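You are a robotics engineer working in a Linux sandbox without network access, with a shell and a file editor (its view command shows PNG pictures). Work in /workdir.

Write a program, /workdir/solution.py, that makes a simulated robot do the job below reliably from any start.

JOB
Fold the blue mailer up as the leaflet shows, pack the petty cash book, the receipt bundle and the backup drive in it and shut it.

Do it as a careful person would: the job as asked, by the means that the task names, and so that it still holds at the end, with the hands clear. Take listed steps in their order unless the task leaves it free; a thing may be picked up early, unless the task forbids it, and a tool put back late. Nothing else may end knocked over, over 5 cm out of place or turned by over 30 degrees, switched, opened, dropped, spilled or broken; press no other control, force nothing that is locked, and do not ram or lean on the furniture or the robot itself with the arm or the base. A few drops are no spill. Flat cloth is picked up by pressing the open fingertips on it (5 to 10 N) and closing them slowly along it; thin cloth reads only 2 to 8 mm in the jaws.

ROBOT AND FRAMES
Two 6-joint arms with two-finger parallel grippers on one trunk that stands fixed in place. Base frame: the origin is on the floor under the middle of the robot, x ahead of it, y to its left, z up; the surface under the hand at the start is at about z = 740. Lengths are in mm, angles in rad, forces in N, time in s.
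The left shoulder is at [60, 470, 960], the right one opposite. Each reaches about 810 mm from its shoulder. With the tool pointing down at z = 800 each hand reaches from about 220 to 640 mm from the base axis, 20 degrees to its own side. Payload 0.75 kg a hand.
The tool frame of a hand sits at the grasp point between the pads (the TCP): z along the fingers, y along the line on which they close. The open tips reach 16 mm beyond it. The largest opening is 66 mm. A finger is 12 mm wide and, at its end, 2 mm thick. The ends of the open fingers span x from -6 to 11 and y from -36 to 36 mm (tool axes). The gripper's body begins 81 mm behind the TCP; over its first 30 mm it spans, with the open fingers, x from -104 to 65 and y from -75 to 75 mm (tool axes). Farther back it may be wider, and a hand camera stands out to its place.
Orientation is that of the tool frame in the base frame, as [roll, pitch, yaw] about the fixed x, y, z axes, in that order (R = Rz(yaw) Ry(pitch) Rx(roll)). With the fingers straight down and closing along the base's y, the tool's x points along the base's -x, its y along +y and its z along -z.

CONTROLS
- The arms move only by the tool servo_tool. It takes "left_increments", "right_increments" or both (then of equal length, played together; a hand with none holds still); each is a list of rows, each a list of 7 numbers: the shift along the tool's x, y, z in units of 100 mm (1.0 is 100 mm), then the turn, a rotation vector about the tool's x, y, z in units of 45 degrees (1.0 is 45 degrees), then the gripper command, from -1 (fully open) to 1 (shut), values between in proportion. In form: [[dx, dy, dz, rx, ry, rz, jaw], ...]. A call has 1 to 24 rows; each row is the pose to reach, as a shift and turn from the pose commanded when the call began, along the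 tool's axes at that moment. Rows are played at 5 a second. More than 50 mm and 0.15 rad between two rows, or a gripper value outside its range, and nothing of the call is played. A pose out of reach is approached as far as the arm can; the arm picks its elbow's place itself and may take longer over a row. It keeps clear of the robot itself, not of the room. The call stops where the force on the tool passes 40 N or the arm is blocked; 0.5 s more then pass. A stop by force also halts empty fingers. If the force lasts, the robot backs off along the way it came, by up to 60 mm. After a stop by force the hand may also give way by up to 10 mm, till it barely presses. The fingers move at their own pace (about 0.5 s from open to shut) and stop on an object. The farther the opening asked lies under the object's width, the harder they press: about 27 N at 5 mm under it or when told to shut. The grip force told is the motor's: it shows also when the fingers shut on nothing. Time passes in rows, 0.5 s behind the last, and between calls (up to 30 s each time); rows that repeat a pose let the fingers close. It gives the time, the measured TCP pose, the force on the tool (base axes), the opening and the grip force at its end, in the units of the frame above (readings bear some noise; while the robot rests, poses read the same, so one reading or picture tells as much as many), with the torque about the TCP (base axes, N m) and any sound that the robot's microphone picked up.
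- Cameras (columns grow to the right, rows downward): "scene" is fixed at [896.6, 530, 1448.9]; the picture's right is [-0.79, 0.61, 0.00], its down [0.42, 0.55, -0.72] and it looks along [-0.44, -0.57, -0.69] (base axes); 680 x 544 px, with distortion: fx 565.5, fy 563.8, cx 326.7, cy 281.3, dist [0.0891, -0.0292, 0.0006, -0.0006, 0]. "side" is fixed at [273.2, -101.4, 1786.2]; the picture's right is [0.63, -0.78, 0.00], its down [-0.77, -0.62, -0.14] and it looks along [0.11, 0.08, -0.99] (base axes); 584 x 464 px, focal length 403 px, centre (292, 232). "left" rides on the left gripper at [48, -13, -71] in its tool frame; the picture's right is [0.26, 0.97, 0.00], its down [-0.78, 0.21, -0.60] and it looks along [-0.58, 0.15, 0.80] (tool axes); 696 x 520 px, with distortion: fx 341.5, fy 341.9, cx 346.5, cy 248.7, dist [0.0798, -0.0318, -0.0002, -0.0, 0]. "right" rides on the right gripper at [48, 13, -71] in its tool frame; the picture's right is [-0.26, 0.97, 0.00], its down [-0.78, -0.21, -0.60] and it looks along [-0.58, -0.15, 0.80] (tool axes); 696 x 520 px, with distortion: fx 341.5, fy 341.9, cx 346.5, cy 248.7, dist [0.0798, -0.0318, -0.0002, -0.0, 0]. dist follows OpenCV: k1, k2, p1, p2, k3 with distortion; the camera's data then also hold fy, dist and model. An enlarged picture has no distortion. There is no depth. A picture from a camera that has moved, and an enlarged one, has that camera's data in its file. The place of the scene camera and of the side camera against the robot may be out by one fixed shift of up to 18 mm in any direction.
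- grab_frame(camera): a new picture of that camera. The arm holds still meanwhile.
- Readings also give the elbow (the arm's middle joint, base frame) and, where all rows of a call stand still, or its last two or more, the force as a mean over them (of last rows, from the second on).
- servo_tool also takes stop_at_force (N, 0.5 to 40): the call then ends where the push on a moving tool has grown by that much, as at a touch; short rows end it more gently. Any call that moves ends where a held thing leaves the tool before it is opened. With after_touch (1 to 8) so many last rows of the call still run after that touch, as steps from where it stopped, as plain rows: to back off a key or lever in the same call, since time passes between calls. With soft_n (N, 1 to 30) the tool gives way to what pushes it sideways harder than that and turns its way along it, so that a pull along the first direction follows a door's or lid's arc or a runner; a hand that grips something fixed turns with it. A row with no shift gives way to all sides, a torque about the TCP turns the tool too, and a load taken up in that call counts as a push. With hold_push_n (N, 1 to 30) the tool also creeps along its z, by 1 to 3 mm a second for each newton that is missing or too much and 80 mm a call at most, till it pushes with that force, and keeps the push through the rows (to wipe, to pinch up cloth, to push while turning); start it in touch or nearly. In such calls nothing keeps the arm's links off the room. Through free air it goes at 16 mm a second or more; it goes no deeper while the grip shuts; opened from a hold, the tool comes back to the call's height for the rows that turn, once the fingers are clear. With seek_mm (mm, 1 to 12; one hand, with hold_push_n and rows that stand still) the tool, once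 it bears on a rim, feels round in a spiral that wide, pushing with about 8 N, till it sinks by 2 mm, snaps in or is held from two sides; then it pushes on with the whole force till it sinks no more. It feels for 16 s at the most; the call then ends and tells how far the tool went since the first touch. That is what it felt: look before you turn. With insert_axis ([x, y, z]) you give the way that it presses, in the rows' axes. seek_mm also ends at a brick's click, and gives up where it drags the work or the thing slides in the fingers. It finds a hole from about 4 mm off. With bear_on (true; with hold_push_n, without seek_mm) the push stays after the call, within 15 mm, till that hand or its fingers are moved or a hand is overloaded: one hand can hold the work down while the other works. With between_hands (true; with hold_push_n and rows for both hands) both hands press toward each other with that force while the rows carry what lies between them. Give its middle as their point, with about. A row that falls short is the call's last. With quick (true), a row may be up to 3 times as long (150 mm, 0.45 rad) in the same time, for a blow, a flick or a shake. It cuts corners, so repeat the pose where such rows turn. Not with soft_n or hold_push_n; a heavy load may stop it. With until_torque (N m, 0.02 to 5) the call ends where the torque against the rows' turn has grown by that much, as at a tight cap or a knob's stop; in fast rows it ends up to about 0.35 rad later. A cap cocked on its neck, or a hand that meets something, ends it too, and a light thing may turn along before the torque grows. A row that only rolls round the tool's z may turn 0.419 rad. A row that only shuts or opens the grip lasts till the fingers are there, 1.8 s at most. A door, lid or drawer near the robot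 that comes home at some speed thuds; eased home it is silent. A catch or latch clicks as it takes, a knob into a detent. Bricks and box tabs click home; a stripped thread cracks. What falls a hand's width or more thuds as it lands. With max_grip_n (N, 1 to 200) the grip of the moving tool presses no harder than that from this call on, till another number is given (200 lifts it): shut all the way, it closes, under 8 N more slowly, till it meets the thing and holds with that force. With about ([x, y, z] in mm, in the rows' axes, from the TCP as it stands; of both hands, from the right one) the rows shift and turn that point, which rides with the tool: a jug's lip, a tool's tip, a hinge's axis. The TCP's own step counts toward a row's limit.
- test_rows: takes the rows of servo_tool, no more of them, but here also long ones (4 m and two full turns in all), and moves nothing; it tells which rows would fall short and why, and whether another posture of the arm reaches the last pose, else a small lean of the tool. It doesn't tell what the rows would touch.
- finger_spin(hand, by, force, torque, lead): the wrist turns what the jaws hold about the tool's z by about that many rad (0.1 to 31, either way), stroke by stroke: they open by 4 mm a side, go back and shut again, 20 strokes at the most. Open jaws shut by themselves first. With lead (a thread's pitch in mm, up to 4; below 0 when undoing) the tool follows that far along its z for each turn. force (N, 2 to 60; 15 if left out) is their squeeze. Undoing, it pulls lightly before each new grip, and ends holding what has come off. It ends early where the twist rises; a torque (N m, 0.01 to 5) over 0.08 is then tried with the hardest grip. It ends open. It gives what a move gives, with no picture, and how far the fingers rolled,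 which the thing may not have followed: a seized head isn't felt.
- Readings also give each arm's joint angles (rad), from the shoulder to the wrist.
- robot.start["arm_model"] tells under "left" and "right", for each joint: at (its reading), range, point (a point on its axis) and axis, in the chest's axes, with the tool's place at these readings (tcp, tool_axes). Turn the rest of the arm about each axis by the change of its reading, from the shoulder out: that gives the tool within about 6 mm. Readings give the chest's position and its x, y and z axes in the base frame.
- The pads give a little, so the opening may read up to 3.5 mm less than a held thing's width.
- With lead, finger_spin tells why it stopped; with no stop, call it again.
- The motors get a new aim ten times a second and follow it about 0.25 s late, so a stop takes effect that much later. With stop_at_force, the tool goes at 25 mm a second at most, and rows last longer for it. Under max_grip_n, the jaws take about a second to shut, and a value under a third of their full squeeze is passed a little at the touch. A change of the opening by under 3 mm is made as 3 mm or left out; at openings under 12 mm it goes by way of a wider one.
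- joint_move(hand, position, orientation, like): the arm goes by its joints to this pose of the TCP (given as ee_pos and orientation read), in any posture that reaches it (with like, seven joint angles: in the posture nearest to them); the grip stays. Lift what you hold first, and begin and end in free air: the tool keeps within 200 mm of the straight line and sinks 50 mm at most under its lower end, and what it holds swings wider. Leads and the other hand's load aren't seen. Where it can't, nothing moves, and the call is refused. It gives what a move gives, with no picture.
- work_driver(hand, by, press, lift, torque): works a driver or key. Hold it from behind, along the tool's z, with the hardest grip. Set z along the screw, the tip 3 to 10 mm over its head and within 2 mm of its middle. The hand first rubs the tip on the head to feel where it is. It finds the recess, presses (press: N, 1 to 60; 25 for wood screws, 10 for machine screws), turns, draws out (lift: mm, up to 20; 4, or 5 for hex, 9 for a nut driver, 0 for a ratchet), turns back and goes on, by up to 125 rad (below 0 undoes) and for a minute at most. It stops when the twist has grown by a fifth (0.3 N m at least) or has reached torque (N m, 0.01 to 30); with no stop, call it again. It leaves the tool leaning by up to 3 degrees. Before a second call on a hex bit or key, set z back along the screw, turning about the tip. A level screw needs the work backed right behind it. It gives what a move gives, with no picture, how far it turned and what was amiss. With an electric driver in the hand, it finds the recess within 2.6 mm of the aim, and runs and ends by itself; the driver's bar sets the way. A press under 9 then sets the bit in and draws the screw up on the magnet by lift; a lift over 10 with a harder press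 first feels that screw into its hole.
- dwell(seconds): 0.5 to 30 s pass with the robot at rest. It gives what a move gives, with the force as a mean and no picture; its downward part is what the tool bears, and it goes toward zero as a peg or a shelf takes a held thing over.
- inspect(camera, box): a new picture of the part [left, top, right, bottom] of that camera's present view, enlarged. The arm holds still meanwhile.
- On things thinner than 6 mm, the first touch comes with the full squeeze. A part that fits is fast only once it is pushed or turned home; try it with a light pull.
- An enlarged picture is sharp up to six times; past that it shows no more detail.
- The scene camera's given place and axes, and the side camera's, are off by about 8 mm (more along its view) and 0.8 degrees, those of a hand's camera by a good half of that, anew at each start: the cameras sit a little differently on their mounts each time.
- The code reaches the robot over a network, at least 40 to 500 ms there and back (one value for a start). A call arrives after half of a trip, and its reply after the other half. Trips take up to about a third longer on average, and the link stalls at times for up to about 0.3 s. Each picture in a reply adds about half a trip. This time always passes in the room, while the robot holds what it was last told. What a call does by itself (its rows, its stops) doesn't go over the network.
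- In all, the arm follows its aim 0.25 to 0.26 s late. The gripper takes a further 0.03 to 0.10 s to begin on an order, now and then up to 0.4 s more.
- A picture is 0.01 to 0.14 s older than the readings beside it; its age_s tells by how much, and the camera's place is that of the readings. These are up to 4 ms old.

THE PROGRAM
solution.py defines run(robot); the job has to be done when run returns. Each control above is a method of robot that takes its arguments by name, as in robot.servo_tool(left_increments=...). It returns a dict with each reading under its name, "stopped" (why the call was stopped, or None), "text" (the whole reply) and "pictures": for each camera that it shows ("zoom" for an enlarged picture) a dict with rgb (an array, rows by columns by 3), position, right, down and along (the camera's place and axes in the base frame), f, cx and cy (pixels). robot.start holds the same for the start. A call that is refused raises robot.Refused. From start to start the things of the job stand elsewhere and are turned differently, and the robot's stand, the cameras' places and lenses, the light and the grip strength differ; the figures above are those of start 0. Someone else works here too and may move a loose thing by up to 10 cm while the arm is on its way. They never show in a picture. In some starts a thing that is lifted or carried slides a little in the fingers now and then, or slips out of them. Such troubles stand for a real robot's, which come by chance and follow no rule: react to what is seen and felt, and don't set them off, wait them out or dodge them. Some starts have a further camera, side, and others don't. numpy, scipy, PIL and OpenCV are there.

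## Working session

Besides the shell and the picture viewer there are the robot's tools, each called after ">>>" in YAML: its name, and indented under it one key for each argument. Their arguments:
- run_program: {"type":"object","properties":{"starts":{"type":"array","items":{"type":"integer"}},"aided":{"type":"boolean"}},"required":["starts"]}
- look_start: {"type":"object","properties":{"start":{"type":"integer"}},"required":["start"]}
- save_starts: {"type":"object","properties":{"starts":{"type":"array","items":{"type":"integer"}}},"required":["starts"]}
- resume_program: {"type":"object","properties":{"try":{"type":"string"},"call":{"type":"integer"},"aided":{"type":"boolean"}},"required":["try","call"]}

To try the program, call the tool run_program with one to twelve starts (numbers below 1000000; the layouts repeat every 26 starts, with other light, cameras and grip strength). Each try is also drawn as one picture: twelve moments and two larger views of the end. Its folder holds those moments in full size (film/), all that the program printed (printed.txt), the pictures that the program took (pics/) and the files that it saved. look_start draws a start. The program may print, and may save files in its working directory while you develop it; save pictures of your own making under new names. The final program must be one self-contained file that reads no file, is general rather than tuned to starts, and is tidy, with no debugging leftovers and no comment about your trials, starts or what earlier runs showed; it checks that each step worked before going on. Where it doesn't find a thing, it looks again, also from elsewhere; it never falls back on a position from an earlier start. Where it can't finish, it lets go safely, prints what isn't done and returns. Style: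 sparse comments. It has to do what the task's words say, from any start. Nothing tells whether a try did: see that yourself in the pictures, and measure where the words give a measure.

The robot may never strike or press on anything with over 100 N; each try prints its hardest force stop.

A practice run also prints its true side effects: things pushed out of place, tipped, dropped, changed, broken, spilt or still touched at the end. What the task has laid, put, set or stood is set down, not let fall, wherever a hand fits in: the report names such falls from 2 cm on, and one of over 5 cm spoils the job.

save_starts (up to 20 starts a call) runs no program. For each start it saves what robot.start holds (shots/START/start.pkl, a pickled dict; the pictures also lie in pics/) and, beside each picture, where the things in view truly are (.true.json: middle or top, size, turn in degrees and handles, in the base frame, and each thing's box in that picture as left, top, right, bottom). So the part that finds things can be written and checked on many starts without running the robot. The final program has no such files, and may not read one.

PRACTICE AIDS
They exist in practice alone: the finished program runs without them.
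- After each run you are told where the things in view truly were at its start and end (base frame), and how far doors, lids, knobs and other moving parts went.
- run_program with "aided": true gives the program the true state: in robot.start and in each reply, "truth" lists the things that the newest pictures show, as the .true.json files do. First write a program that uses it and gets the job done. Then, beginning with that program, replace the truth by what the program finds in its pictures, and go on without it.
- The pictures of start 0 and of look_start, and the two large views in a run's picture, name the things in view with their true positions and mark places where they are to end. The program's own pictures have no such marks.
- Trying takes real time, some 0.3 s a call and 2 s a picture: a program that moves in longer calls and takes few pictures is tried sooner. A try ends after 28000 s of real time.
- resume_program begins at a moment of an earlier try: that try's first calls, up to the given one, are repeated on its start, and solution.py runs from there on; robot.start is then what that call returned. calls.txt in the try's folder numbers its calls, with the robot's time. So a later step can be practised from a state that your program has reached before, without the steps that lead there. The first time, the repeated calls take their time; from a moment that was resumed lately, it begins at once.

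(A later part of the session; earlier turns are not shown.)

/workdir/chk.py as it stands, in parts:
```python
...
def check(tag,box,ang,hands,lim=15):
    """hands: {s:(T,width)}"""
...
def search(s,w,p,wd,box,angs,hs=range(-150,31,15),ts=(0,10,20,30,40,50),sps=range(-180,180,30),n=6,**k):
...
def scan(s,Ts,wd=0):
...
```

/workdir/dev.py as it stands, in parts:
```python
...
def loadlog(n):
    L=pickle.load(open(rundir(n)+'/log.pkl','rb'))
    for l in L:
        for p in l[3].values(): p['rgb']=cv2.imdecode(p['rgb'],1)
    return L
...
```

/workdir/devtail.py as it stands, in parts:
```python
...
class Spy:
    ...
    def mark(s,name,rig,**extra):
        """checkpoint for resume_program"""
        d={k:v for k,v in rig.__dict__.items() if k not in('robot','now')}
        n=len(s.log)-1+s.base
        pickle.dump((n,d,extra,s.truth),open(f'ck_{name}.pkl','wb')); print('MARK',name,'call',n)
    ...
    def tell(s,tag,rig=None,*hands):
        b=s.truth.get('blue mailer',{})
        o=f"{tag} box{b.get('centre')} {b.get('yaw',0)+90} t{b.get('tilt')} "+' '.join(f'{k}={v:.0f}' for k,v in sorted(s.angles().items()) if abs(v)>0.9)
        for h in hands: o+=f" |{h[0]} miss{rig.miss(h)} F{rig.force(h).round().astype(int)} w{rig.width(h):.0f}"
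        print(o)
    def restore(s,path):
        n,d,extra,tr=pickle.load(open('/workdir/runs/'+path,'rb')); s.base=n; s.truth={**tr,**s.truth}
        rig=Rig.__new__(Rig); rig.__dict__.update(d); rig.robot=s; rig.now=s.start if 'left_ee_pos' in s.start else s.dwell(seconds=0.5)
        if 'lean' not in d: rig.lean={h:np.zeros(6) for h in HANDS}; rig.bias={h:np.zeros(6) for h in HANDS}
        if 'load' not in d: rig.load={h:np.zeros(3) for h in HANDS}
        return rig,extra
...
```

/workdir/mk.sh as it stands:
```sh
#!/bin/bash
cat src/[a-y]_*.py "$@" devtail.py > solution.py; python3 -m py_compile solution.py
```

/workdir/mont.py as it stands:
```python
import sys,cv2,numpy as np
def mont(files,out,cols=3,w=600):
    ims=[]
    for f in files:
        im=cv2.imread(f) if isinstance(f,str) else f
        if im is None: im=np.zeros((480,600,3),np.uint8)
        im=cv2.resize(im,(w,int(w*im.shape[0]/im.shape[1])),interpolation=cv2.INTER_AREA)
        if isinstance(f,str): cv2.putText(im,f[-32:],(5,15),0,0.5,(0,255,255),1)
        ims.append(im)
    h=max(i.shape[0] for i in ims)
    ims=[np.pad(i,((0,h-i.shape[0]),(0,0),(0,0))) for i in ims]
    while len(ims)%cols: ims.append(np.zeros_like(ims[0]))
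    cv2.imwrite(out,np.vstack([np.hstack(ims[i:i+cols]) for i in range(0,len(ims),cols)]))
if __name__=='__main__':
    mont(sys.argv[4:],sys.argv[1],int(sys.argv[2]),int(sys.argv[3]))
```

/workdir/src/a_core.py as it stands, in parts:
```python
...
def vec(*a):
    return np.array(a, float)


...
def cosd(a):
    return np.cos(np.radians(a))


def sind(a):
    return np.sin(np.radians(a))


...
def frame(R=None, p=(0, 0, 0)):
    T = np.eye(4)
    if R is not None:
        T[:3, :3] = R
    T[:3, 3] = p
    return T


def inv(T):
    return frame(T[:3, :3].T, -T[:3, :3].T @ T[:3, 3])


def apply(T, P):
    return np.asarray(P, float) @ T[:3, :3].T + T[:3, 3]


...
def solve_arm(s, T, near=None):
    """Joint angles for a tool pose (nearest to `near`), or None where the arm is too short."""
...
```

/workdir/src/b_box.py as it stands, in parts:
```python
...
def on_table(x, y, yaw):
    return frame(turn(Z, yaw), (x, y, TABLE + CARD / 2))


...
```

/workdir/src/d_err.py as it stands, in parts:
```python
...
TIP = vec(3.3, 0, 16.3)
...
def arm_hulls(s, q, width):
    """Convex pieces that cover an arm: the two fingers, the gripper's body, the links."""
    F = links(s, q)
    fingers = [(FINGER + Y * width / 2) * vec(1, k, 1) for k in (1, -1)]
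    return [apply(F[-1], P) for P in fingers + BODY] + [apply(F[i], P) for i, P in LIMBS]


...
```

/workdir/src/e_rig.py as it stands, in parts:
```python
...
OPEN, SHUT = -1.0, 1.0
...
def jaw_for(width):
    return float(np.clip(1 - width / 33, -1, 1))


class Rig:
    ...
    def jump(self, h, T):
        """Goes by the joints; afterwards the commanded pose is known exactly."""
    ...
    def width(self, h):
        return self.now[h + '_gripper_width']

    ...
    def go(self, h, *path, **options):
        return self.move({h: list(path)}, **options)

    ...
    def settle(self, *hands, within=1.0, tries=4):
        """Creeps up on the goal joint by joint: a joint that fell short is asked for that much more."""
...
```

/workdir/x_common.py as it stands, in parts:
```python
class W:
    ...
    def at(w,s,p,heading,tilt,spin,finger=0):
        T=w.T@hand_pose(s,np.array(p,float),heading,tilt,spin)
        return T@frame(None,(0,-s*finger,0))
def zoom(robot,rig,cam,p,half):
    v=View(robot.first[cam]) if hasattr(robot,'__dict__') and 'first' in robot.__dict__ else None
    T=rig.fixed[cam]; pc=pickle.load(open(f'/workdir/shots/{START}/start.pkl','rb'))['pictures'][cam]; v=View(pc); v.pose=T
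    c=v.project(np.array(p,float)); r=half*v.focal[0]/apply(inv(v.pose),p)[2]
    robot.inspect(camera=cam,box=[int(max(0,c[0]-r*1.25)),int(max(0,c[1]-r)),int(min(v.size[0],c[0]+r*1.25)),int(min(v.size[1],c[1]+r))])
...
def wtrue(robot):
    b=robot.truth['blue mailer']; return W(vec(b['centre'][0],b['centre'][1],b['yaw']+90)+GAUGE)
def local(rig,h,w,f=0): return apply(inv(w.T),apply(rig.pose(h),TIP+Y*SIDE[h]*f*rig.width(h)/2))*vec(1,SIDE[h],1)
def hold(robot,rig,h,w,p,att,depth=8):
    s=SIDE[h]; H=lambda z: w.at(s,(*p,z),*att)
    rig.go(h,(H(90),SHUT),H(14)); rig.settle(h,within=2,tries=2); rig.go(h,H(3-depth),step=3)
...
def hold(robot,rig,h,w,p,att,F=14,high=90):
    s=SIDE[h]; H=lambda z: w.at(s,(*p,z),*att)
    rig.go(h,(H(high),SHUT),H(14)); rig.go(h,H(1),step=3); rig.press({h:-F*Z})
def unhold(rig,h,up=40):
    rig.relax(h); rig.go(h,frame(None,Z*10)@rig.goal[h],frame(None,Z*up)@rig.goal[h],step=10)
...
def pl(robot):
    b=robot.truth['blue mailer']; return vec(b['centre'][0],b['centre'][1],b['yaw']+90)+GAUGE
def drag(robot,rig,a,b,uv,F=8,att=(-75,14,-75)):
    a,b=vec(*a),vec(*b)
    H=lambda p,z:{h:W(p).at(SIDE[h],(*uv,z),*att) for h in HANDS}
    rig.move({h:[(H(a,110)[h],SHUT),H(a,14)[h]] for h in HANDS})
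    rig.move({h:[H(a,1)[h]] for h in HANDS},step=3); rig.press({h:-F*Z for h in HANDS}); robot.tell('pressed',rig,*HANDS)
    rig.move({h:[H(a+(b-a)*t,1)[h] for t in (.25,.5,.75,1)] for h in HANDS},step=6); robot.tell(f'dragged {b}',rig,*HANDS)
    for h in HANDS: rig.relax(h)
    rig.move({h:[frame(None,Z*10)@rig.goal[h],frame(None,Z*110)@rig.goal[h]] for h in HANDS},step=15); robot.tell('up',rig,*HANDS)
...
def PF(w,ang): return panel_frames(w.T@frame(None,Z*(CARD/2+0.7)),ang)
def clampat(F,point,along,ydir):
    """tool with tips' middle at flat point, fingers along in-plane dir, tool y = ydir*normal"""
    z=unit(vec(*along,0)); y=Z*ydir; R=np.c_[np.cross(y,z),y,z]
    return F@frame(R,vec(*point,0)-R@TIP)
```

View /workdir/start0/pics/000_scene.png

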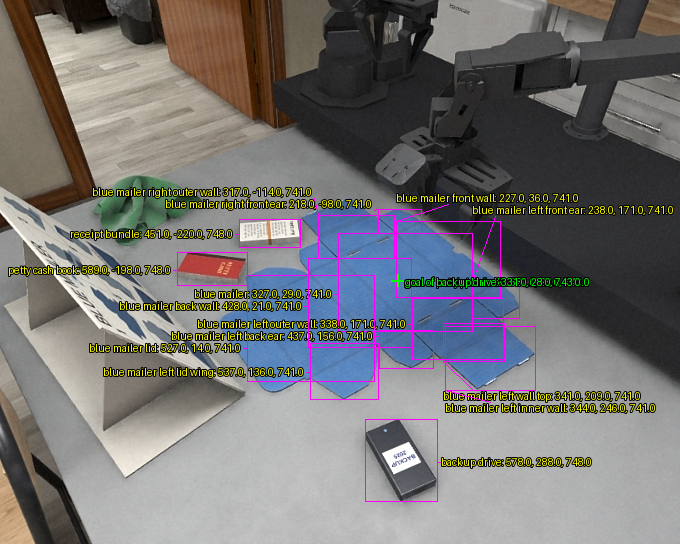

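```bash
cd /workdir; cat > c2.py <<'EOF'
from chk import *
w=W((397,0,0)); box=on_table(397,0,0)
B=lambda th,v=84,r=76,hd=-100,t=65: w.at(1,(66.5+r*cosd(th)+6*sind(th),v,r*sind(th)-6*cosd(th)+2),hd,t,hd)
for th in (55,75,100,125,150):
    check(th,box,{'back':th,'wingL':15,'lid':3},{1:(B(th),0)},12)
print(scan(1,[B(t) for t in range(50,155,5)]))
angs=[{'back':t,'lid':l} for t in (60,90,110,125,140,152) for l in (0,12)]
search(-1,w,(-20,165,3),0,box,angs,skip=('floor','outerR','topR','innerR','earFR'),hs=range(-150,-29,15),ts=(20,30,40,50),n=8)
EOF
python3 c2.py
```

```text
55 q1[-76  66 121] L.fA-back:6 L.fA-lid:-3 L.fA-wingL:-6 L.fB-back:2 L.fB-lid:-5 L.fB-earBL:4 L.fB-wingL:-11 L.rail-wingL:-1 L.d405-wingL:2 L.bridge-wingL:6 L.neck-wingL:9
75 q1[-78  65 124] L.fA-back:6 L.fA-lid:4 L.fA-wingL:4 L.fB-back:3 L.fB-lid:-6 L.fB-earBL:5 L.fB-wingL:-10 L.rail-wingL:2 L.d405-wingL:-0 L.bridge-wingL:9
100 q1[-81  63 129] L.fA-back:3 L.fA-lid:3 L.fA-earBL:8 L.fA-wingL:7 L.fB-back:3 L.fB-lid:-0 L.fB-earBL:7 L.fB-wingL:-0 L.rail-wingL:6
125 q1[-85  61 135] L.fA-back:3 L.fA-lid:3 L.fA-earBL:8 L.fA-wingL:4 L.fB-back:3 L.fB-lid:0 L.fB-earBL:8 L.fB-wingL:0
150 q1[-89  60 142] L.fA-back:3 L.fA-lid:1 L.fA-earBL:7 L.fA-wingL:3 L.fB-back:3 L.fB-lid:1 L.fB-earBL:7 L.fB-wingL:1
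margin12(j1) q3[-89,-75] q4[60,67] q5[121,142] low(26, 'cam') xmin339
(np.float64(13.5), -90, 40, -120, 'd405-wingR', [81, 35, -164])
(np.float64(11.2), -60, 40, -120, 'd405-wingR', [139, 22, 142])
(np.float64(10.7), -105, 40, 120, 'cam-wingR', [64, 45, 93])
(np.float64(8.0), -90, 40, 30, 'rail-wingR', [80, 35, -14])
(np.float64(8.0), -90, 40, -150, 'rail-wingR', [81, 35, 165])
(np.float64(6.8), -75, 40, 60, 'cam-wingR', [105, 28, -8])
(np.float64(6.5), -75, 40, 150, 'rail-wingR', [106, 28, 81])
(np.float64(6.5), -75, 40, -30, 'rail-wingR', [104, 27, -97])
```

```bash
cd /workdir; cat > e15.py <<'EOF'
START=15
def experiment(robot):
    rig,x=robot.restore('027_start15/ck_wing.pkl')
    L,R='left','right'
    zoom(robot,rig,'side',(450,60,740),130); w=wtrue(robot)
    unhold(rig,R,50); hold(robot,rig,R,w,(-35,65),(-30,15,-90),F=20,high=50); w=wtrue(robot); robot.tell('hold',rig,R)
    G=lambda th,om=None: clampat(PF(w,{'back':th,'wingL':42-0.33*th if om is None else om})['wingL'],(185,97+36),(-sind(15),-cosd(15)),1)
    A=G(0)@frame(None,(0,3,0))
    rig.go(L,frame(None,Z*60)@rig.goal[L])
    rig.jump(L,frame(None,(15,50,70))@A)
    rig.go(L,frame(None,(15,45,0))@A,step=20); rig.settle(L); robot.tell(f'{local(rig,L,w,-1)}',rig,L)
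    rig.go(L,A,step=6); robot.tell(f'{local(rig,L,w,-1)}',rig,L)
    rig.go(L,(G(0),jaw_for(16)),step=4); rig.go(L,(G(0),SHUT),max_grip_n=200); robot.tell(f'clamp {rig.width(L)}',rig,L)
    rig.go(L,*[G(t) for t in np.linspace(0,112,16)[1:]],step=10)
    zoom(robot,rig,'scene',(400,60,800),160); rig.now=robot.dwell(seconds=6); robot.tell('top',rig,L,R)
    rig.go(L,*[G(t,5) for t in np.linspace(112,68,7)[1:]],step=10); robot.tell('back',rig,L)
    rig.go(L,(G(68,5),jaw_for(30))); rig.go(L,G(68,5)@frame(None,-70*Z)); robot.tell('free',rig,L)
    unhold(rig,R,110)
    robot.mark('raised',rig)
    rig.jump(L,w.at(1,(40,260,170),-90,20,-75))
    drag(robot,rig,pl(robot),(403,0,0),(10,140),att=(-90,12,-75)); w=wtrue(robot)
    robot.mark('pose2',rig)
    hold(robot,rig,R,w,(-20,160),(-90,40,-120),F=18); w=wtrue(robot); robot.tell('hold',rig,R)
    B=lambda th,v=84,r=76: w.at(1,(66.5+r*cosd(th)+6*sind(th),v,r*sind(th)-6*cosd(th)+2),-100,65,-100)
    rig.go(L,frame(None,Z*80)@B(42,220),B(42,190),B(42,120)); rig.go(L,B(42),step=10); robot.tell('in',rig,L)
    robot.mark('rod',rig)
    for a,b in ((42,80),(80,115),(115,148)):
        rig.go(L,*[B(t) for t in np.linspace(a,b,5)[1:]],step=6); robot.tell(f'{b}',rig,L,R)
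    zoom(robot,rig,'scene',(400,60,800),160); rig.now=robot.dwell(seconds=8); robot.tell('top',rig,L,R)
    rig.go(L,*[B(t) for t in np.linspace(148,72,7)[1:]],B(72,200),step=12); robot.tell('free',rig,L)
    rig.now=robot.dwell(seconds=5); robot.tell('free',rig,L)
    robot.mark('backdone',rig)
EOF
./mk.sh x_common.py e15.py
```

```text
(no output)
```

>>> resume_program:
  try: "027_start15"
  call: 79
  aided: true

```text
start 15: the program ran to its end; ended at 247 s after 45 calls; force stops 0; side effects: records right side is still touched; picture: runs/033_start15/film.png
truly, at the start (base frame, mm): blue mailer middle [335.0, 11.0, 741.0], turned -92.0 degrees; petty cash book middle [694.0, -173.0, 748.0], turned 175.0 degrees; blue mailer inside top [339.0, 10.0, 743.0], turned -92.0 degrees; receipt bundle middle [517.0, -294.0, 748.0], turned -155.0 degrees; backup drive middle [722.0, 280.0, 748.0], turned -37.0 degrees; blue mailer left outer wall middle [341.0, 153.0, 741.0], turned to 0.0 degrees (shut 90.0, open 0.0); blue mailer left wall top middle [342.0, 191.0, 741.0], turned to 0.0 degrees (shut 90.0, open 0.0); blue mailer right inner wall middle [327.0, -207.0, 741.0], turned to 0.0 degrees (shut 90.0, open 0.0); blue mailer right wall top middle [329.0, -170.0, 741.0], turned to 0.0 degrees (shut 90.0, open 0.0); blue mailer left front ear middle [241.0, 149.0, 741.0], turned to -0.0 degrees (shut 90.0, open 0.0); blue mailer left inner wall middle [344.0, 229.0, 741.0], turned to 0.0 degrees (shut 90.0, open 0.0); blue mailer right outer wall middle [330.0, -132.0, 741.0], turned to 0.0 degrees (shut 90.0, open 0.0); blue mailer right back ear middle [430.0, -128.0, 741.0], turned to 0.0 degrees (shut 90.0, open 0.0); blue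 mailer left back ear middle [440.0, 142.0, 741.0], turned to 0.0 degrees (shut 90.0, open 0.0); blue mailer front wall middle [235.0, 14.0, 741.0], turned to 0.0 degrees (shut 90.0, open 0.0); blue mailer back wall middle [437.0, 7.0, 741.0], turned to -0.0 degrees (shut 90.0, open 0.0)
truly, at the end (base frame, mm): blue mailer middle [399.0, 9.0, 742.0], turned -88.0 degrees; petty cash book middle [694.0, -173.0, 748.0], turned 175.0 degrees; blue mailer inside top [403.0, 9.0, 743.0], turned -88.0 degrees; receipt bundle middle [517.0, -294.0, 748.0], turned -155.0 degrees; backup drive middle [722.0, 280.0, 748.0], turned -37.0 degrees; blue mailer right wall top middle [405.0, -172.0, 742.0], turned to 1.5 degrees (shut 90.0, open 0.0); blue mailer right outer wall middle [404.0, -134.0, 741.0], turned to -0.0 degrees (shut 90.0, open 0.0); blue mailer right inner wall middle [407.0, -209.0, 742.0], turned to -0.0 degrees (shut 90.0, open 0.0); blue mailer right front ear middle [304.0, -129.0, 742.0], turned to 1.3 degrees (shut 90.0, open 0.0); blue mailer left back ear middle [467.0, 147.0, 774.0], turned to -0.9 degrees (shut 90.0, open 0.0); blue mailer right back ear middle [477.0, -123.0, 774.0], turned to -0.9 degrees (shut 90.0, open 0.0); blue mailer left lid wing middle [475.0, 133.0, 876.0], turned to 20.7 degrees (shut 90.0, open 0.0); blue mailer left inner wall middle [391.0, 227.0, 742.0], turned to 0.2 degrees (shut 90.0, open 0.0); blue mailer left wall top middle [392.0, 190.0, 742.0], turned to 0.3 degrees (shut 90.0, open 0.0); blue mailer left outer wall middle [394.0, 152.0, 742.0], turned to -0.0 degrees (shut 90.0, open 0.0); blue mailer right lid wing middle [493.0, -110.0, 874.0], turned to 0.0 degrees (shut 90.0, open 0.0)
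truly, parts that move: blue mailer left outer wall turns from 90 (shut) to 0 (open) degrees: 0 at the start, -1.1 to 0 on the way, -0 at the end; blue mailer left wall top turns from 90 (shut) to 0 (open) degrees: 0 at the start, 0 to 0.3 on the way, 0.3 at the end; blue mailer right inner wall turns from 90 (shut) to 0 (open) degrees: 0 at the start, 0 to 0 on the way, -0 at the end; blue mailer right wall top turns from 90 (shut) to 0 (open) degrees: 0 at the start, 0 to 2.3 on the way, 1.5 at the end; blue mailer left front ear turns from 90 (shut) to 0 (open) degrees: -0 at the start, -0 to -0 on the way, 0 at the end; blue mailer left inner wall turns from 90 (shut) to 0 (open) degrees: 0 at the start, 0 to 0.2 on the way, 0.2 at the end; blue mailer right outer wall turns from 90 (shut) to 0 (open) degrees: 0 at the start, 0 to 2.1 on the way, -0 at the end; blue mailer right back ear turns from 90 (shut) to 0 (open) degrees: 0 at the start, -9.3 to 0 on the way, -0.9 at the end
hold box[321.0, 18.0, 741.0] 4.0 t0 wingL=24 |r miss[-0.5  1.8  2.6] F[ 3  7 24] w0
[204.4 187.7   4.4] box[321.0, 18.0, 741.0] 4.0 t0 wingL=24 |l miss[1.3 0.3 0.5] F[-2  2  7] w66
[184.8 142.5   4.5] box[321.0, 18.0, 741.0] 4.0 t0 wingL=24 |l miss[-0.4 -1.5  0.5] F[ 7 -2 -3] w66
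clamp 1.8 box[321.0, 18.0, 741.0] 5.0 t0 wingL=41 |l miss[-2.5 -0.3 -0.4] F[-6  0  1] w2
top box[318.0, 19.0, 741.0] 6.0 t0 back=106 wingL=5 |l miss[2.3 1.1 0.6] F[1 0 6] w2 |r miss[-1.6  1.8  2.5] F[ 3  6 21] w0
back box[320.0, 18.0, 742.0] 5.0 t0 back=65 lid=2 wingL=4 |l miss[ 0.2  0.1 -2.7] F[-6  2  2] w2
free box[320.0, 18.0, 741.0] 5.0 t0 back=53 wingL=16 |l miss[-0.8 -1.6 -1.4] F[ 5 -1 -5] w30
MARK raised call 104
pressed box[320.0, 18.0, 741.0] 5.0 t0 back=52 |l miss[-0.7  0.4  3. ] F[ 0  5 22] w0 |r miss[-0.4 -2.4  2.2] F[-1 -4 24] w0
dragged [403.   0.   0.] box[401.0, 6.0, 741.0] 0.0 t0 back=50 |l miss[-3.6 -0.8  3.5] F[-13   8  16] w0 |r miss[-5.9 -0.2  2.1] F[-10  -7  15] w0
up box[402.0, 6.0, 742.0] 0.0 t0 wingL=16 |l miss[-0.5  0.6 -2.6] F[ 0 -1 -4] w0 |r miss[-0.9 -1.2  0.1] F[ 0 -1 -4] w0
MARK pose2 call 112
hold box[404.0, 8.0, 742.0] 0.0 t0 wingL=16 |r miss[2.7 0.9 4.5] F[-4 -3 23] w0
in box[404.0, 8.0, 746.0] 0.0 t2 back=50 earFR=2 outerR=2 wingL=25 |l miss[ 0.6  3.8 -2.8] F[-8  5  2] w0
MARK rod call 117
80 box[404.0, 8.0, 749.0] 0.0 t3 back=81 earBL=9 earBR=-2 earFR=2 lid=-1 outerR=2 topR=2 wingL=24 |l miss[ 0.1  3.6 -5.7] F[ 9 -1 -6] w0 |r miss[3.2 1.  4.5] F[-6 -4 22] w0
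115 box[400.0, 9.0, 746.0] 2.0 t2 back=110 earBL=7 earBR=-2 earFR=2 outerL=-1 outerR=2 topR=2 wingL=21 |l miss[ 4.8  4.7 -1.3] F[10 -2 -5] w0 |r miss[2.9 1.4 4.3] F[-4  0 24] w0
148 box[399.0, 9.0, 741.0] 2.0 t0 back=137 earBL=-2 earBR=-3 earFR=1 topR=2 wingL=21 |l miss[8.7 2.8 4.8] F[6 1 6] w0 |r miss[2.7 1.5 4.2] F[-4 -1 22] w0
top box[399.0, 9.0, 741.0] 2.0 t0 back=140 earBL=-9 earBR=-9 earFR=1 topR=2 wingL=21 |l miss[5.8 2.7 2.3] F[4 2 5] w0 |r miss[2.7 1.4 4.1] F[-4 -1 23] w0
free box[399.0, 9.0, 742.0] 2.0 t0 earFR=1 topR=2 wingL=21 |l miss[-0.7  0.1 -2.4] F[ 8 -2 -6] w0
free box[399.0, 9.0, 742.0] 2.0 t0 earFR=1 topR=2 wingL=21 |l miss[-1.1  0.6 -1.1] F[ 5 -2 -5] w0
MARK backdone call 124
```

View /workdir/runs/033_start15/film.png

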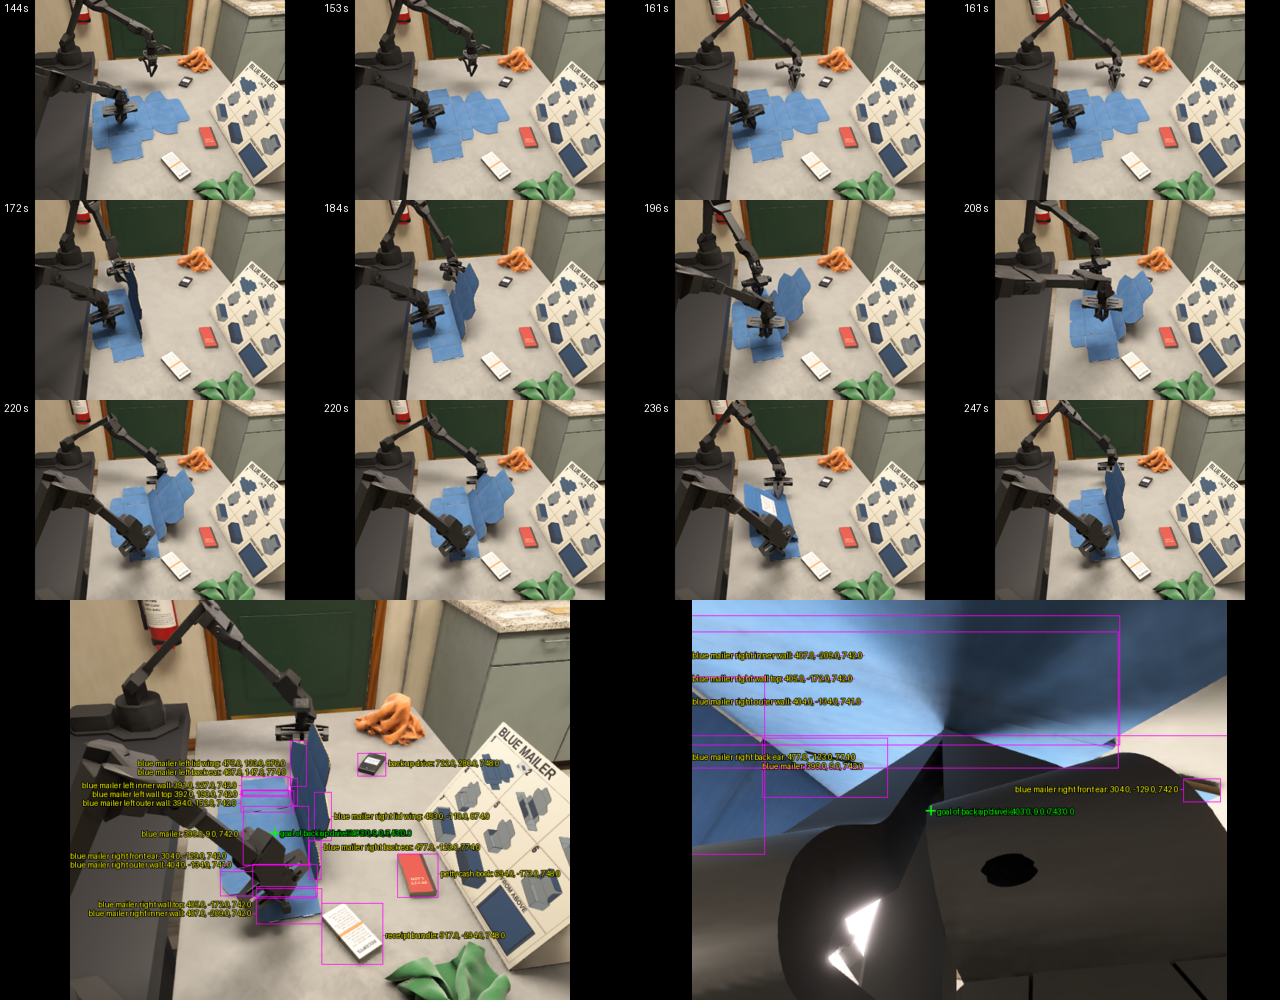

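```bash
cd /workdir; grep -o "back wall turns[^;]*;" -r runs/033_start15/*.txt | head; ls runs/033_start15; python3 - <<'EOF'
from dev import *
L=loadlog(33)
for i,l in enumerate(L[-12:]):
    print(l[0],l[2]['time'] if 'time' in l[2] else '',list(l[3]),[t['name'][12:] for t in l[2].get('truth',[]) if 'now' in t][:20].__len__(), [(t['name'][12:],t['now']) for t in l[2].get('truth',[]) if 'now' in t and abs(t['now'])>3])
EOF
```

```text
calls.txt
ck_backdone.pkl
ck_pose2.pkl
ck_raised.pkl
ck_rod.pkl
film
film.png
log.pkl
pics
printed.txt
solution.py
servo_tool 211.1 [] 11 [('left lid wing', 16.0)]
servo_tool 212.8 [] 11 [('left lid wing', 16.0)]
servo_tool 214.1 [] 11 [('left lid wing', 16.0)]
servo_tool 218.2 [] 11 [('left lid wing', 16.0), ('back wall', 49.8)]
servo_tool 219.7 [] 11 [('left lid wing', 24.9), ('back wall', 49.8)]
servo_tool 222.8 [] 11 [('left back ear', 9.4), ('left lid wing', 23.8), ('back wall', 80.6)]
servo_tool 225.1 [] 11 [('left back ear', 7.0), ('left lid wing', 20.8), ('back wall', 109.5)]
servo_tool 227.4 [] 11 [('left lid wing', 20.7), ('back wall', 137.4)]
inspect  ['zoom'] 11 [('left lid wing', 20.7), ('right back ear', -3.5), ('back wall', 137.7)]
dwell 236.4 [] 11 [('left back ear', -9.3), ('left lid wing', 20.7), ('right back ear', -9.3), ('back wall', 140.5)]
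servo_tool 241.5 [] 11 [('left lid wing', 20.7)]
dwell 247.2 [] 11 [('left lid wing', 20.7)]
```

```bash
cd /workdir; ls -l --time-style=full-iso runs/033_start15 runs/033_start15/pics solution.py e15.py | cut -c30-140; for r in 007 012_start0 012_start5 012_start15 004_start0 004_start5 004_start15; do d=$(ls -d runs/$r* | head -1); echo $d; ls -l --time-style=full-iso $d | awk '{print $7,$9}' | tr '\n' ' '; echo; done
```

```text
6 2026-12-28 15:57:20.585517863 +0000 e15.py
1 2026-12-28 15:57:20.592084137 +0000 solution.py



647 1970-01-01 00:00:00.000000000 +0000 calls.txt
222 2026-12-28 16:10:31.041356910 +0000 ck_backdone.pkl
178 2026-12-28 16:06:16.488360330 +0000 ck_pose2.pkl
284 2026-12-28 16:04:23.790201842 +0000 ck_raised.pkl
187 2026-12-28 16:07:24.116947392 +0000 ck_rod.pkl
096 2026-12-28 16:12:15.015227777 +0000 film
802 1970-01-01 00:00:00.000000000 +0000 film.png
531 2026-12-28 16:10:31.041644521 +0000 log.pkl
096 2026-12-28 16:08:21.175157593 +0000 pics
199 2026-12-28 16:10:31.041356910 +0000 printed.txt
111 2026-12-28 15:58:58.179685538 +0000 solution.py



98 1970-01-01 00:00:00.000000000 +0000 105_zoom.json
19 1970-01-01 00:00:00.000000000 +0000 105_zoom.png
98 1970-01-01 00:00:00.000000000 +0000 126_zoom.json
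39 1970-01-01 00:00:00.000000000 +0000 126_zoom.png
98 1970-01-01 00:00:00.000000000 +0000 153_zoom.json
24 1970-01-01 00:00:00.000000000 +0000 153_zoom.png
runs/007_start15
  00:00:00.000000000 calls.txt 10:45:54.382401899 ck_cal.pkl 10:46:12.970402683 film 00:00:00.000000000 film.png 10:45:54.390401899 log.pkl 10:45:54.275022392 pics 10:45:54.382401899 printed.txt 10:39:44.866686850 solution.py 
runs/012_start0
  00:00:00.000000000 calls.txt 11:40:53.914541067 film 00:00:00.000000000 film.png 11:40:29.326540030 fric.pkl 11:40:29.332898164 log.pkl 11:26:46.877578808 pics 11:26:46.833421957 printed.txt 11:26:46.315595616 solution.py 
runs/012_start5
  00:00:00.000000000 calls.txt 11:39:30.986537570 film 00:00:00.000000000 film.png 11:39:07.774536591 fric.pkl 11:39:07.779827513 log.pkl 11:26:47.101343398 pics 11:26:47.062505349 printed.txt 11:26:46.521050473 solution.py 
runs/012_start15
  00:00:00.000000000 calls.txt 11:39:44.294538131 film 00:00:00.000000000 film.png 11:39:20.466537126 fric.pkl 11:39:20.472433881 log.pkl 11:26:47.234505356 pics 11:26:47.193599514 printed.txt 11:26:46.671206581 solution.py 
runs/004_start0
  00:00:00.000000000 calls.txt 10:21:04.742339068 film 00:00:00.000000000 film.png 10:20:36.298337868 log.pkl 10:20:16.444869780 pics 10:02:59.345782360 printed.txt 10:02:58.795714667 solution.py 
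runs/004_start5
  00:00:00.000000000 calls.txt 10:16:25.870327306 film 00:00:00.000000000 film.png 10:16:00.606326240 log.pkl 10:15:44.375475971 pics 10:02:59.174293281 printed.txt 10:02:58.632429820 solution.py 
runs/004_start15
  00:00:00.000000000 calls.txt 10:20:13.486336906 film 00:00:00.000000000 film.png 10:19:47.158335796 log.pkl 10:19:35.979225557 pics 10:02:58.395391960 printed.txt 10:02:57.830293224 solution.py 
```

```bash
cd /workdir; for d in runs/0[0-3]*; do echo -n "$d $(stat -c %y $d/solution.py | cut -c12-19) $(stat -c %y $d/log.pkl 2>/dev/null| cut -c12-19) $(stat -c %y $d/film | cut -c12-19) n=$(wc -l < $d/calls.txt) "; tail -1 $d/calls.txt | cut -c1-40; done; for f in e*.py; do echo -n "$f $(stat -c %y $f | cut -c12-19); "; done; head -5 runs/033_start15/calls.txt; sed -n 78,84p runs/033_start15/calls.txt
```

```text
runs/002_start0 09:53:10  09:53:45 n=7 7 3.4 s inspect
runs/003_start0 09:55:44 09:57:53 09:58:11 n=27 27 31.2 s grab_frame
runs/004_start0 10:02:58 10:20:36 10:21:04 n=135 135 259.2 s dwell
runs/004_start15 10:02:57 10:19:47 10:20:13 n=135 135 244.9 s dwell
runs/004_start5 10:02:58 10:16:00 10:16:25 n=135 135 192.7 s dwell
runs/005_start5 10:25:56 10:30:45 10:31:03 n=59 59 66.4 s test_rows
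runs/006_start0 10:33:37 10:36:52 10:37:12 n=27 27 43.5 s servo_tool
runs/007_start15 10:39:44 10:45:54 10:46:12 n=47 47 85.8 s grab_frame
runs/008_start15 10:47:55 11:00:23 11:02:42 n=66 66 120.9 s inspect
runs/009_start15 11:05:21 11:08:51 11:09:15 n=75 75 126.1 s servo_tool
runs/010_start15 11:15:30 11:18:34 11:20:14 n=68 68 121.4 s inspect
runs/011_start15 11:21:02 11:23:48 11:25:22 n=66 66 112.9 s inspect
runs/012_start0 11:26:46 11:40:29 11:40:53 n=109 109 237.6 s dwell
runs/012_start15 11:26:46 11:39:20 11:39:44 n=109 109 219.9 s dwell
runs/012_start5 11:26:46 11:39:07 11:39:30 n=109 109 217.9 s dwell
runs/013_start15 11:43:41 11:46:15 11:47:37 n=67 67 116.6 s inspect
runs/014_start15 11:48:37 11:53:16 11:54:43 n=76 76 130.5 s inspect
runs/015_start15 11:59:20 12:02:44 12:03:04 n=75 75 134.1 s servo_tool
runs/016_start15 12:04:24 12:11:17 12:11:38 n=49 49 116.8 s servo_tool
runs/017_start5 12:12:48 12:13:43 12:13:59 n=42 42 11.6 s test_rows
runs/018_start15 12:14:45 12:19:39 12:21:02 n=77 77 137.5 s servo_tool
runs/019_start15 12:21:57 12:39:36 12:41:08 n=100 100 274.1 s dwell
runs/020_start15 12:42:57 13:24:57 13:26:48 n=103 103 518.7 s dwell
runs/021_start15 13:42:07 13:45:23 13:46:40 n=84 84 154.4 s servo_tool
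runs/022_start15 13:55:40 13:59:30 14:01:28 n=69 69 119.9 s servo_tool
runs/023_start15 14:18:12 14:22:22 14:24:09 n=70 70 121.2 s servo_tool
runs/024_start15 14:25:02 14:28:29 14:30:10 n=70 70 121.5 s servo_tool
runs/025_start15 14:31:33 14:33:06 14:34:38 n=60 60 104.8 s servo_tool
runs/026_start15 14:35:41 14:40:22 14:41:46 n=78 78 141.1 s servo_tool
runs/027_start15 14:42:28 14:47:31 14:48:57 n=79 79 145.1 s servo_tool
runs/028_start15 14:50:05 14:53:19 14:54:57 n=76 76 134.1 s servo_tool
runs/029_start15 14:56:24 15:00:25 15:02:04 n=82 82 139.7 s servo_tool
runs/030_start15 15:05:58 15:11:55 15:13:42 n=87 87 158.1 s servo_tool
runs/031_start15 15:16:00 15:18:52 15:20:58 n=95 95 168.7 s inspect
runs/032_start15 15:22:10 15:30:05 15:31:48 n=113 113 214.5 s servo_tool
runs/033_start15 15:58:58 16:10:31 16:12:15 n=124 124 247.2 s dwell
e1.py 09:54:56; e10.py 13:40:56; e11.py 14:24:36; e12.py 14:42:06; e13.py 14:55:56; e14.py 15:21:41; e15.py 15:57:20; e2.py 10:02:02; e3.py 10:24:05; e4.py 10:32:55; e5.py 10:38:34; e6.py 11:03:32; e7.py 11:48:14; e8.py 12:12:03; e9.py 12:14:21; 1 3.0 s servo_tool
2 3.2 s grab_frame
3 3.5 s grab_frame
4 5.8 s servo_tool
5 6.0 s grab_frame
78 143.8 s servo_tool
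79 145.1 s servo_tool
80 145.3 s inspect
81 146.3 s servo_tool
82 148.0 s servo_tool
83 149.6 s servo_tool
84 151.3 s servo_tool
```

```bash
cd /workdir
cat >> chk.py <<'EOF'
def lean(s,w,tip,finger,tu,tv,spin):
    """fingers swung by tu toward +u and by tv toward the middle; finger = offset of the tip along tool y"""
    d=vec(np.tan(np.radians(tu)),-np.tan(np.radians(tv)))
    return w.at(s,tip,np.degrees(np.arctan2(d[1],d[0])),np.degrees(np.arctan(np.linalg.norm(d))),spin,finger)
def hulls(s,T,wd):
    q=solve_arm(s,T); return arm_hulls(s,q,wd)[:7]+arm_hulls(s,q,wd)[8:]
EOF
cat > c2.py <<'EOF'
from chk import *
w=W((399,0,0)); box=on_table(399,0,0)
Fp=lambda th,v,tv,r=58: lean(1,w,(-66.5-r*cosd(th)-2*sind(th),v,max(1,r*sind(th)-2*cosd(th)+2)),33,5 if th<100 else 5-(th-100)*0.1,tv,90)
for v,tv in ((25,15),):
    Ts=[Fp(t,v,tv,75 if t==0 else 58) for t in (0,30,60,90,120,150)]
    for t,T in zip((0,30,60,90,120,150),Ts):
        check(t,box,{'back':50,'front':t},{1:(T,66)},12); print('   ',apply(inv(w.T),apply(T,[TIP+33*Y,TIP-33*Y])).round().tolist())
    print(scan(1,Ts,66))
    oth=sum([hulls(1,T,66) for T in (Ts[0],Ts[3],Ts[5])],[])
    angs=[{'back':b,'front':t} for t in (0,90,110,125,140,152) for b in (55,)]
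    search(-1,w,(30,30,3),0,box,angs,hs=range(-135,-59,15),ts=(25,35,45),n=6,others=oth)
EOF
time python3 c2.py
```

```text
0 q1[  -6   30 -146] L.fA-front:5 L.fB-front:3
    [[-142.0, 25.0, 1.0], [-76.0, 26.0, 7.0]]
30 q1[  -6   35 -144] L.fA-front:-2
    [[-118.0, 25.0, 29.0], [-52.0, 26.0, 35.0]]
60 q1[  -7   40 -142] L.fA-front:-4
    [[-97.0, 25.0, 51.0], [-31.0, 26.0, 57.0]]
90 q1[  -7   44 -139] L.fA-front:0
    [[-68.0, 25.0, 60.0], [-3.0, 26.0, 66.0]]
120 q1[ -10   48 -134] L.fA-front:1
    [[-39.0, 25.0, 53.0], [27.0, 25.0, 57.0]]
150 q1[ -13   51 -130] L.fA-front:0
    [[-17.0, 25.0, 33.0], [49.0, 25.0, 33.0]]
margin23(j1) q3[-13,-6] q4[30,51] q5[-146,-130] low(75, 'd405') xmin206
(np.float64(6.2), -90, 25, 90, 'rail-front', [29, 40, 113])
(np.float64(5.7), -105, 25, -150, 'cam-lid', [30, 50, -126])
(np.float64(5.3), -90, 25, -150, 'rail-earFR', [28, 40, -126])
(np.float64(4.6), -90, 25, 60, 'cam-other', [29, 40, 83])
(np.float64(4.0), -90, 25, -60, 'cam-front', [28, 41, -36])
(np.float64(2.5), -105, 25, 60, 'd405-earBR', [30, 50, 84])
real	0m19.413s
user	0m36.579s
sys	0m1.245s
```

```bash
cd /workdir; cat > c2.py <<'EOF'
from chk import *
w=W((399,0,0)); box=on_table(399,0,0)
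Fp=lambda th,v,tv,r=58: lean(1,w,(-66.5-r*cosd(th)-2*sind(th),v,max(1,r*sind(th)-2*cosd(th)+2)),33,5 if th<100 else 5-(th-100)*0.1,tv,90)
v,tv=38,15
Ts=[Fp(t,v,tv,75 if t==0 else 58) for t in (0,30,60,90,120,150)]
oth=sum([hulls(1,T,66) for T in (Ts[0],Ts[3],Ts[5])],[])
angs=[{'back':b,'front':t} for t in (0,90,105,120,135,152) for b in (56,)]
for p in ((25,28,3),(35,28,3)):
    print(p); search(-1,w,p,0,box,angs,hs=range(-105,-74,15),ts=(15,20,25),sps=range(-180,180,15),n=5,others=oth)
EOF
time python3 c2.py
```

```text
(25, 28, 3)
(np.float64(10.6), -90, 25, 105, 'rail-front', [29, 39, 128])
(np.float64(8.0), -90, 20, 90, 'cam-other', [20, 44, 122])
(np.float64(7.5), -90, 15, 90, 'cam-other', [14, 49, 128])
(np.float64(6.8), -75, 15, 60, 'cam-other', [10, 45, 102])
(np.float64(6.7), -105, 15, 120, 'rail-lid', [16, 55, 157])
(35, 28, 3)
(np.float64(8.1), -90, 20, -150, 'd405-other', [20, 45, -118])
(np.float64(7.3), -90, 15, 90, 'rail-lid', [14, 51, 128])
(np.float64(6.8), -75, 15, 90, 'cam-other', [10, 46, 131])
(np.float64(6.8), -75, 15, 60, 'cam-other', [10, 47, 101])
(np.float64(6.6), -75, 20, 105, 'cam-other', [15, 39, 140])
real	0m48.758s
user	1m31.261s
sys	0m3.085s
```

```bash
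cd /workdir; cat > c3.py <<'EOF'
from chk import *
w=W((399,0,0)); box=on_table(399,0,0)
# ears: k=+1 back, -1 front
def E(k,ph,hd,t,sp,r=47,z=17,off=6):
    return w.at(1,(k*(66.5-r*sind(ph)+off*cosd(ph)),105+r*cosd(ph)+off*sind(ph),z),hd,t,sp)
for k,nm in ((1,'earBL'),(-1,'earFL')):
  for mode in range(2):
    Ts=[]
    for ph in (-8,20,50,90,125,155):
        hd=-90+k*np.interp(ph,[0,90,160],[-28,0,38]); t=np.interp(ph,[0,90,160],[55,42,38]); sp=hd if mode==0 else hd+180
        T=E(k,ph,hd,t,sp); Ts.append(T)
        check(f'{nm} {ph}',box,{'back':89,'front':89,'wingL':18,nm:ph,'earBL' if k<0 else 'x':90},{1:(T,0)},9)
    print(scan(1,Ts))
EOF
time python3 c3.py
```

```text
earBL -8 q1[-56  76 126] L.fA-earBL:3 L.fB-earBL:-5 L.cam-TABLE:16
earBL 20 q1[-60  66 129] L.fA-earBL:2 L.fA-outerL:8 L.fB-earBL:-1 L.fB-outerL:8 L.cam-TABLE:21
earBL 50 q1[-66  53 128] L.fA-earBL:1 L.fA-outerL:9 L.fB-earBL:1 L.fB-outerL:9 L.d405-wingL:-10
earBL 90 q1[-72  37 119] L.fA-earBL:1 L.fA-outerL:9 L.fB-earBL:1 L.fB-outerL:9 L.d405-wingL:6 L.neck-wingL:6
earBL 125 q1[-85  20 110] L.fA-earBL:0 L.fB-earBL:1 L.rail-earFL:3 L.rail-wingL:-5
earBL 155 q1[-71   7  79] L.fA-back:9 L.fA-earBL:0 L.fB-earBL:1 L.rail-front:3 L.rail-wingL:-12 L.d405-lid:-2 L.d405-tuck:9 L.wrist-wingL:3
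margin11(j1) q3[-85,-56] q4[7,76] q5[79,129] low(16, 'cam') xmin323
earBL -8 q1[-56  77 -54] L.fA-earBL:-3 L.fB-earBL:3 L.d405-TABLE:-11
earBL 20 q1[-60  66 -51] L.fA-earBL:1 L.fA-outerL:9 L.fB-earBL:2 L.fB-outerL:9 L.d405-TABLE:-4
earBL 50 q1[-66  53 -51] L.fA-earBL:1 L.fB-earBL:1 L.fB-outerL:9 L.d405-TABLE:8 L.cam-wingL:5
earBL 90 q1[-73  37 -59] L.fA-earBL:1 L.fA-outerL:9 L.fB-earBL:1 L.fB-outerL:9 L.d405-TABLE:23 L.cam-wingL:6
earBL 125 q1[-88  20 -67] L.fA-earBL:1 L.fB-earBL:1 L.rail-earFL:3 L.rail-wingL:-4
earBL 155 q1[-81   7 -90] L.fA-earBL:1 L.fB-earBL:1 L.rail-front:2 L.rail-wingL:-12 L.d405-earFL:5 L.cam-lid:7 L.wrist-wingL:0
margin10(j1) q3[-88,-56] q4[7,77] q5[-90,-51] low(-11, 'd405') xmin319
earFL -8 1 RANGE q1[-159   49  177] L.fA-earFL:-5 L.fB-earFL:3 L.cam-TABLE:16 L.wrist-BEAM:8
earFL 20 q1[-141   42  170] L.fA-earFL:-1 L.fA-outerL:8 L.fB-earFL:2 L.fB-outerL:8 L.cam-TABLE:21
earFL 50 q1[-114   35  152] L.fA-earFL:1 L.fA-outerL:9 L.fB-earFL:2 L.fB-outerL:9
earFL 90 q1[-80  34 126] L.fA-earFL:1 L.fA-outerL:9 L.fB-earFL:1 L.fB-outerL:9
earFL 125 q1[-59  46 117] L.fA-earBL:-2 L.fA-earFL:1 L.fB-earFL:1 L.rail-lid:7 L.rail-wingL:-11 L.wrist-wingL:-8
earFL 155 q1[-48  57 117] L.fA-earBL:-0 L.fA-earFL:2 L.fB-front:9 L.fB-earFL:-0 L.rail-back:3 L.rail-lid:-3 L.rail-earBL:4 L.rail-wingL:-1 L.cam-earBL:8 L.neck-wingL:0 L.fore2-wingL:8 L.wrist-lid:3 L.wrist-wingL:-33
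margin-2(j5) q3[-159,-48] q4[34,57] q5[117,177] low(16, 'cam') xmin188
earFL -8 q1[-159   51   -2] L.fA-earFL:3 L.fB-earFL:-3 L.d405-TABLE:-11 L.wrist-BEAM:6
earFL 20 q1[-142   43   -9] L.fA-earFL:2 L.fA-outerL:9 L.fB-earFL:1 L.d405-TABLE:-4
earFL 50 q1[-115   35  -26] L.fA-earFL:2 L.fA-outerL:9 L.fB-earFL:1 L.d405-TABLE:8
earFL 90 q1[-81  34 -52] L.fA-earFL:1 L.fA-outerL:9 L.fB-earFL:1 L.fB-outerL:9 L.d405-TABLE:23
earFL 125 q1[-59  46 -62] L.fA-earFL:1 L.fB-earBL:-2 L.fB-earFL:1 L.rail-lid:7 L.rail-wingL:-11 L.wrist-wingL:-3
earFL 155 q1[-48  57 -62] L.fA-earFL:1 L.fB-earBL:-8 L.fB-earFL:2 L.rail-back:2 L.rail-lid:-3 L.rail-earBL:4 L.rail-wingL:-2 L.neck-wingL:-1 L.fore2-wingL:6 L.wrist-lid:2 L.wrist-wingL:-33
margin16(j3) q3[-159,-48] q4[34,57] q5[-62,-2] low(-11, 'd405') xmin186
real	0m1.365s
user	0m1.436s
sys	0m0.079s
```

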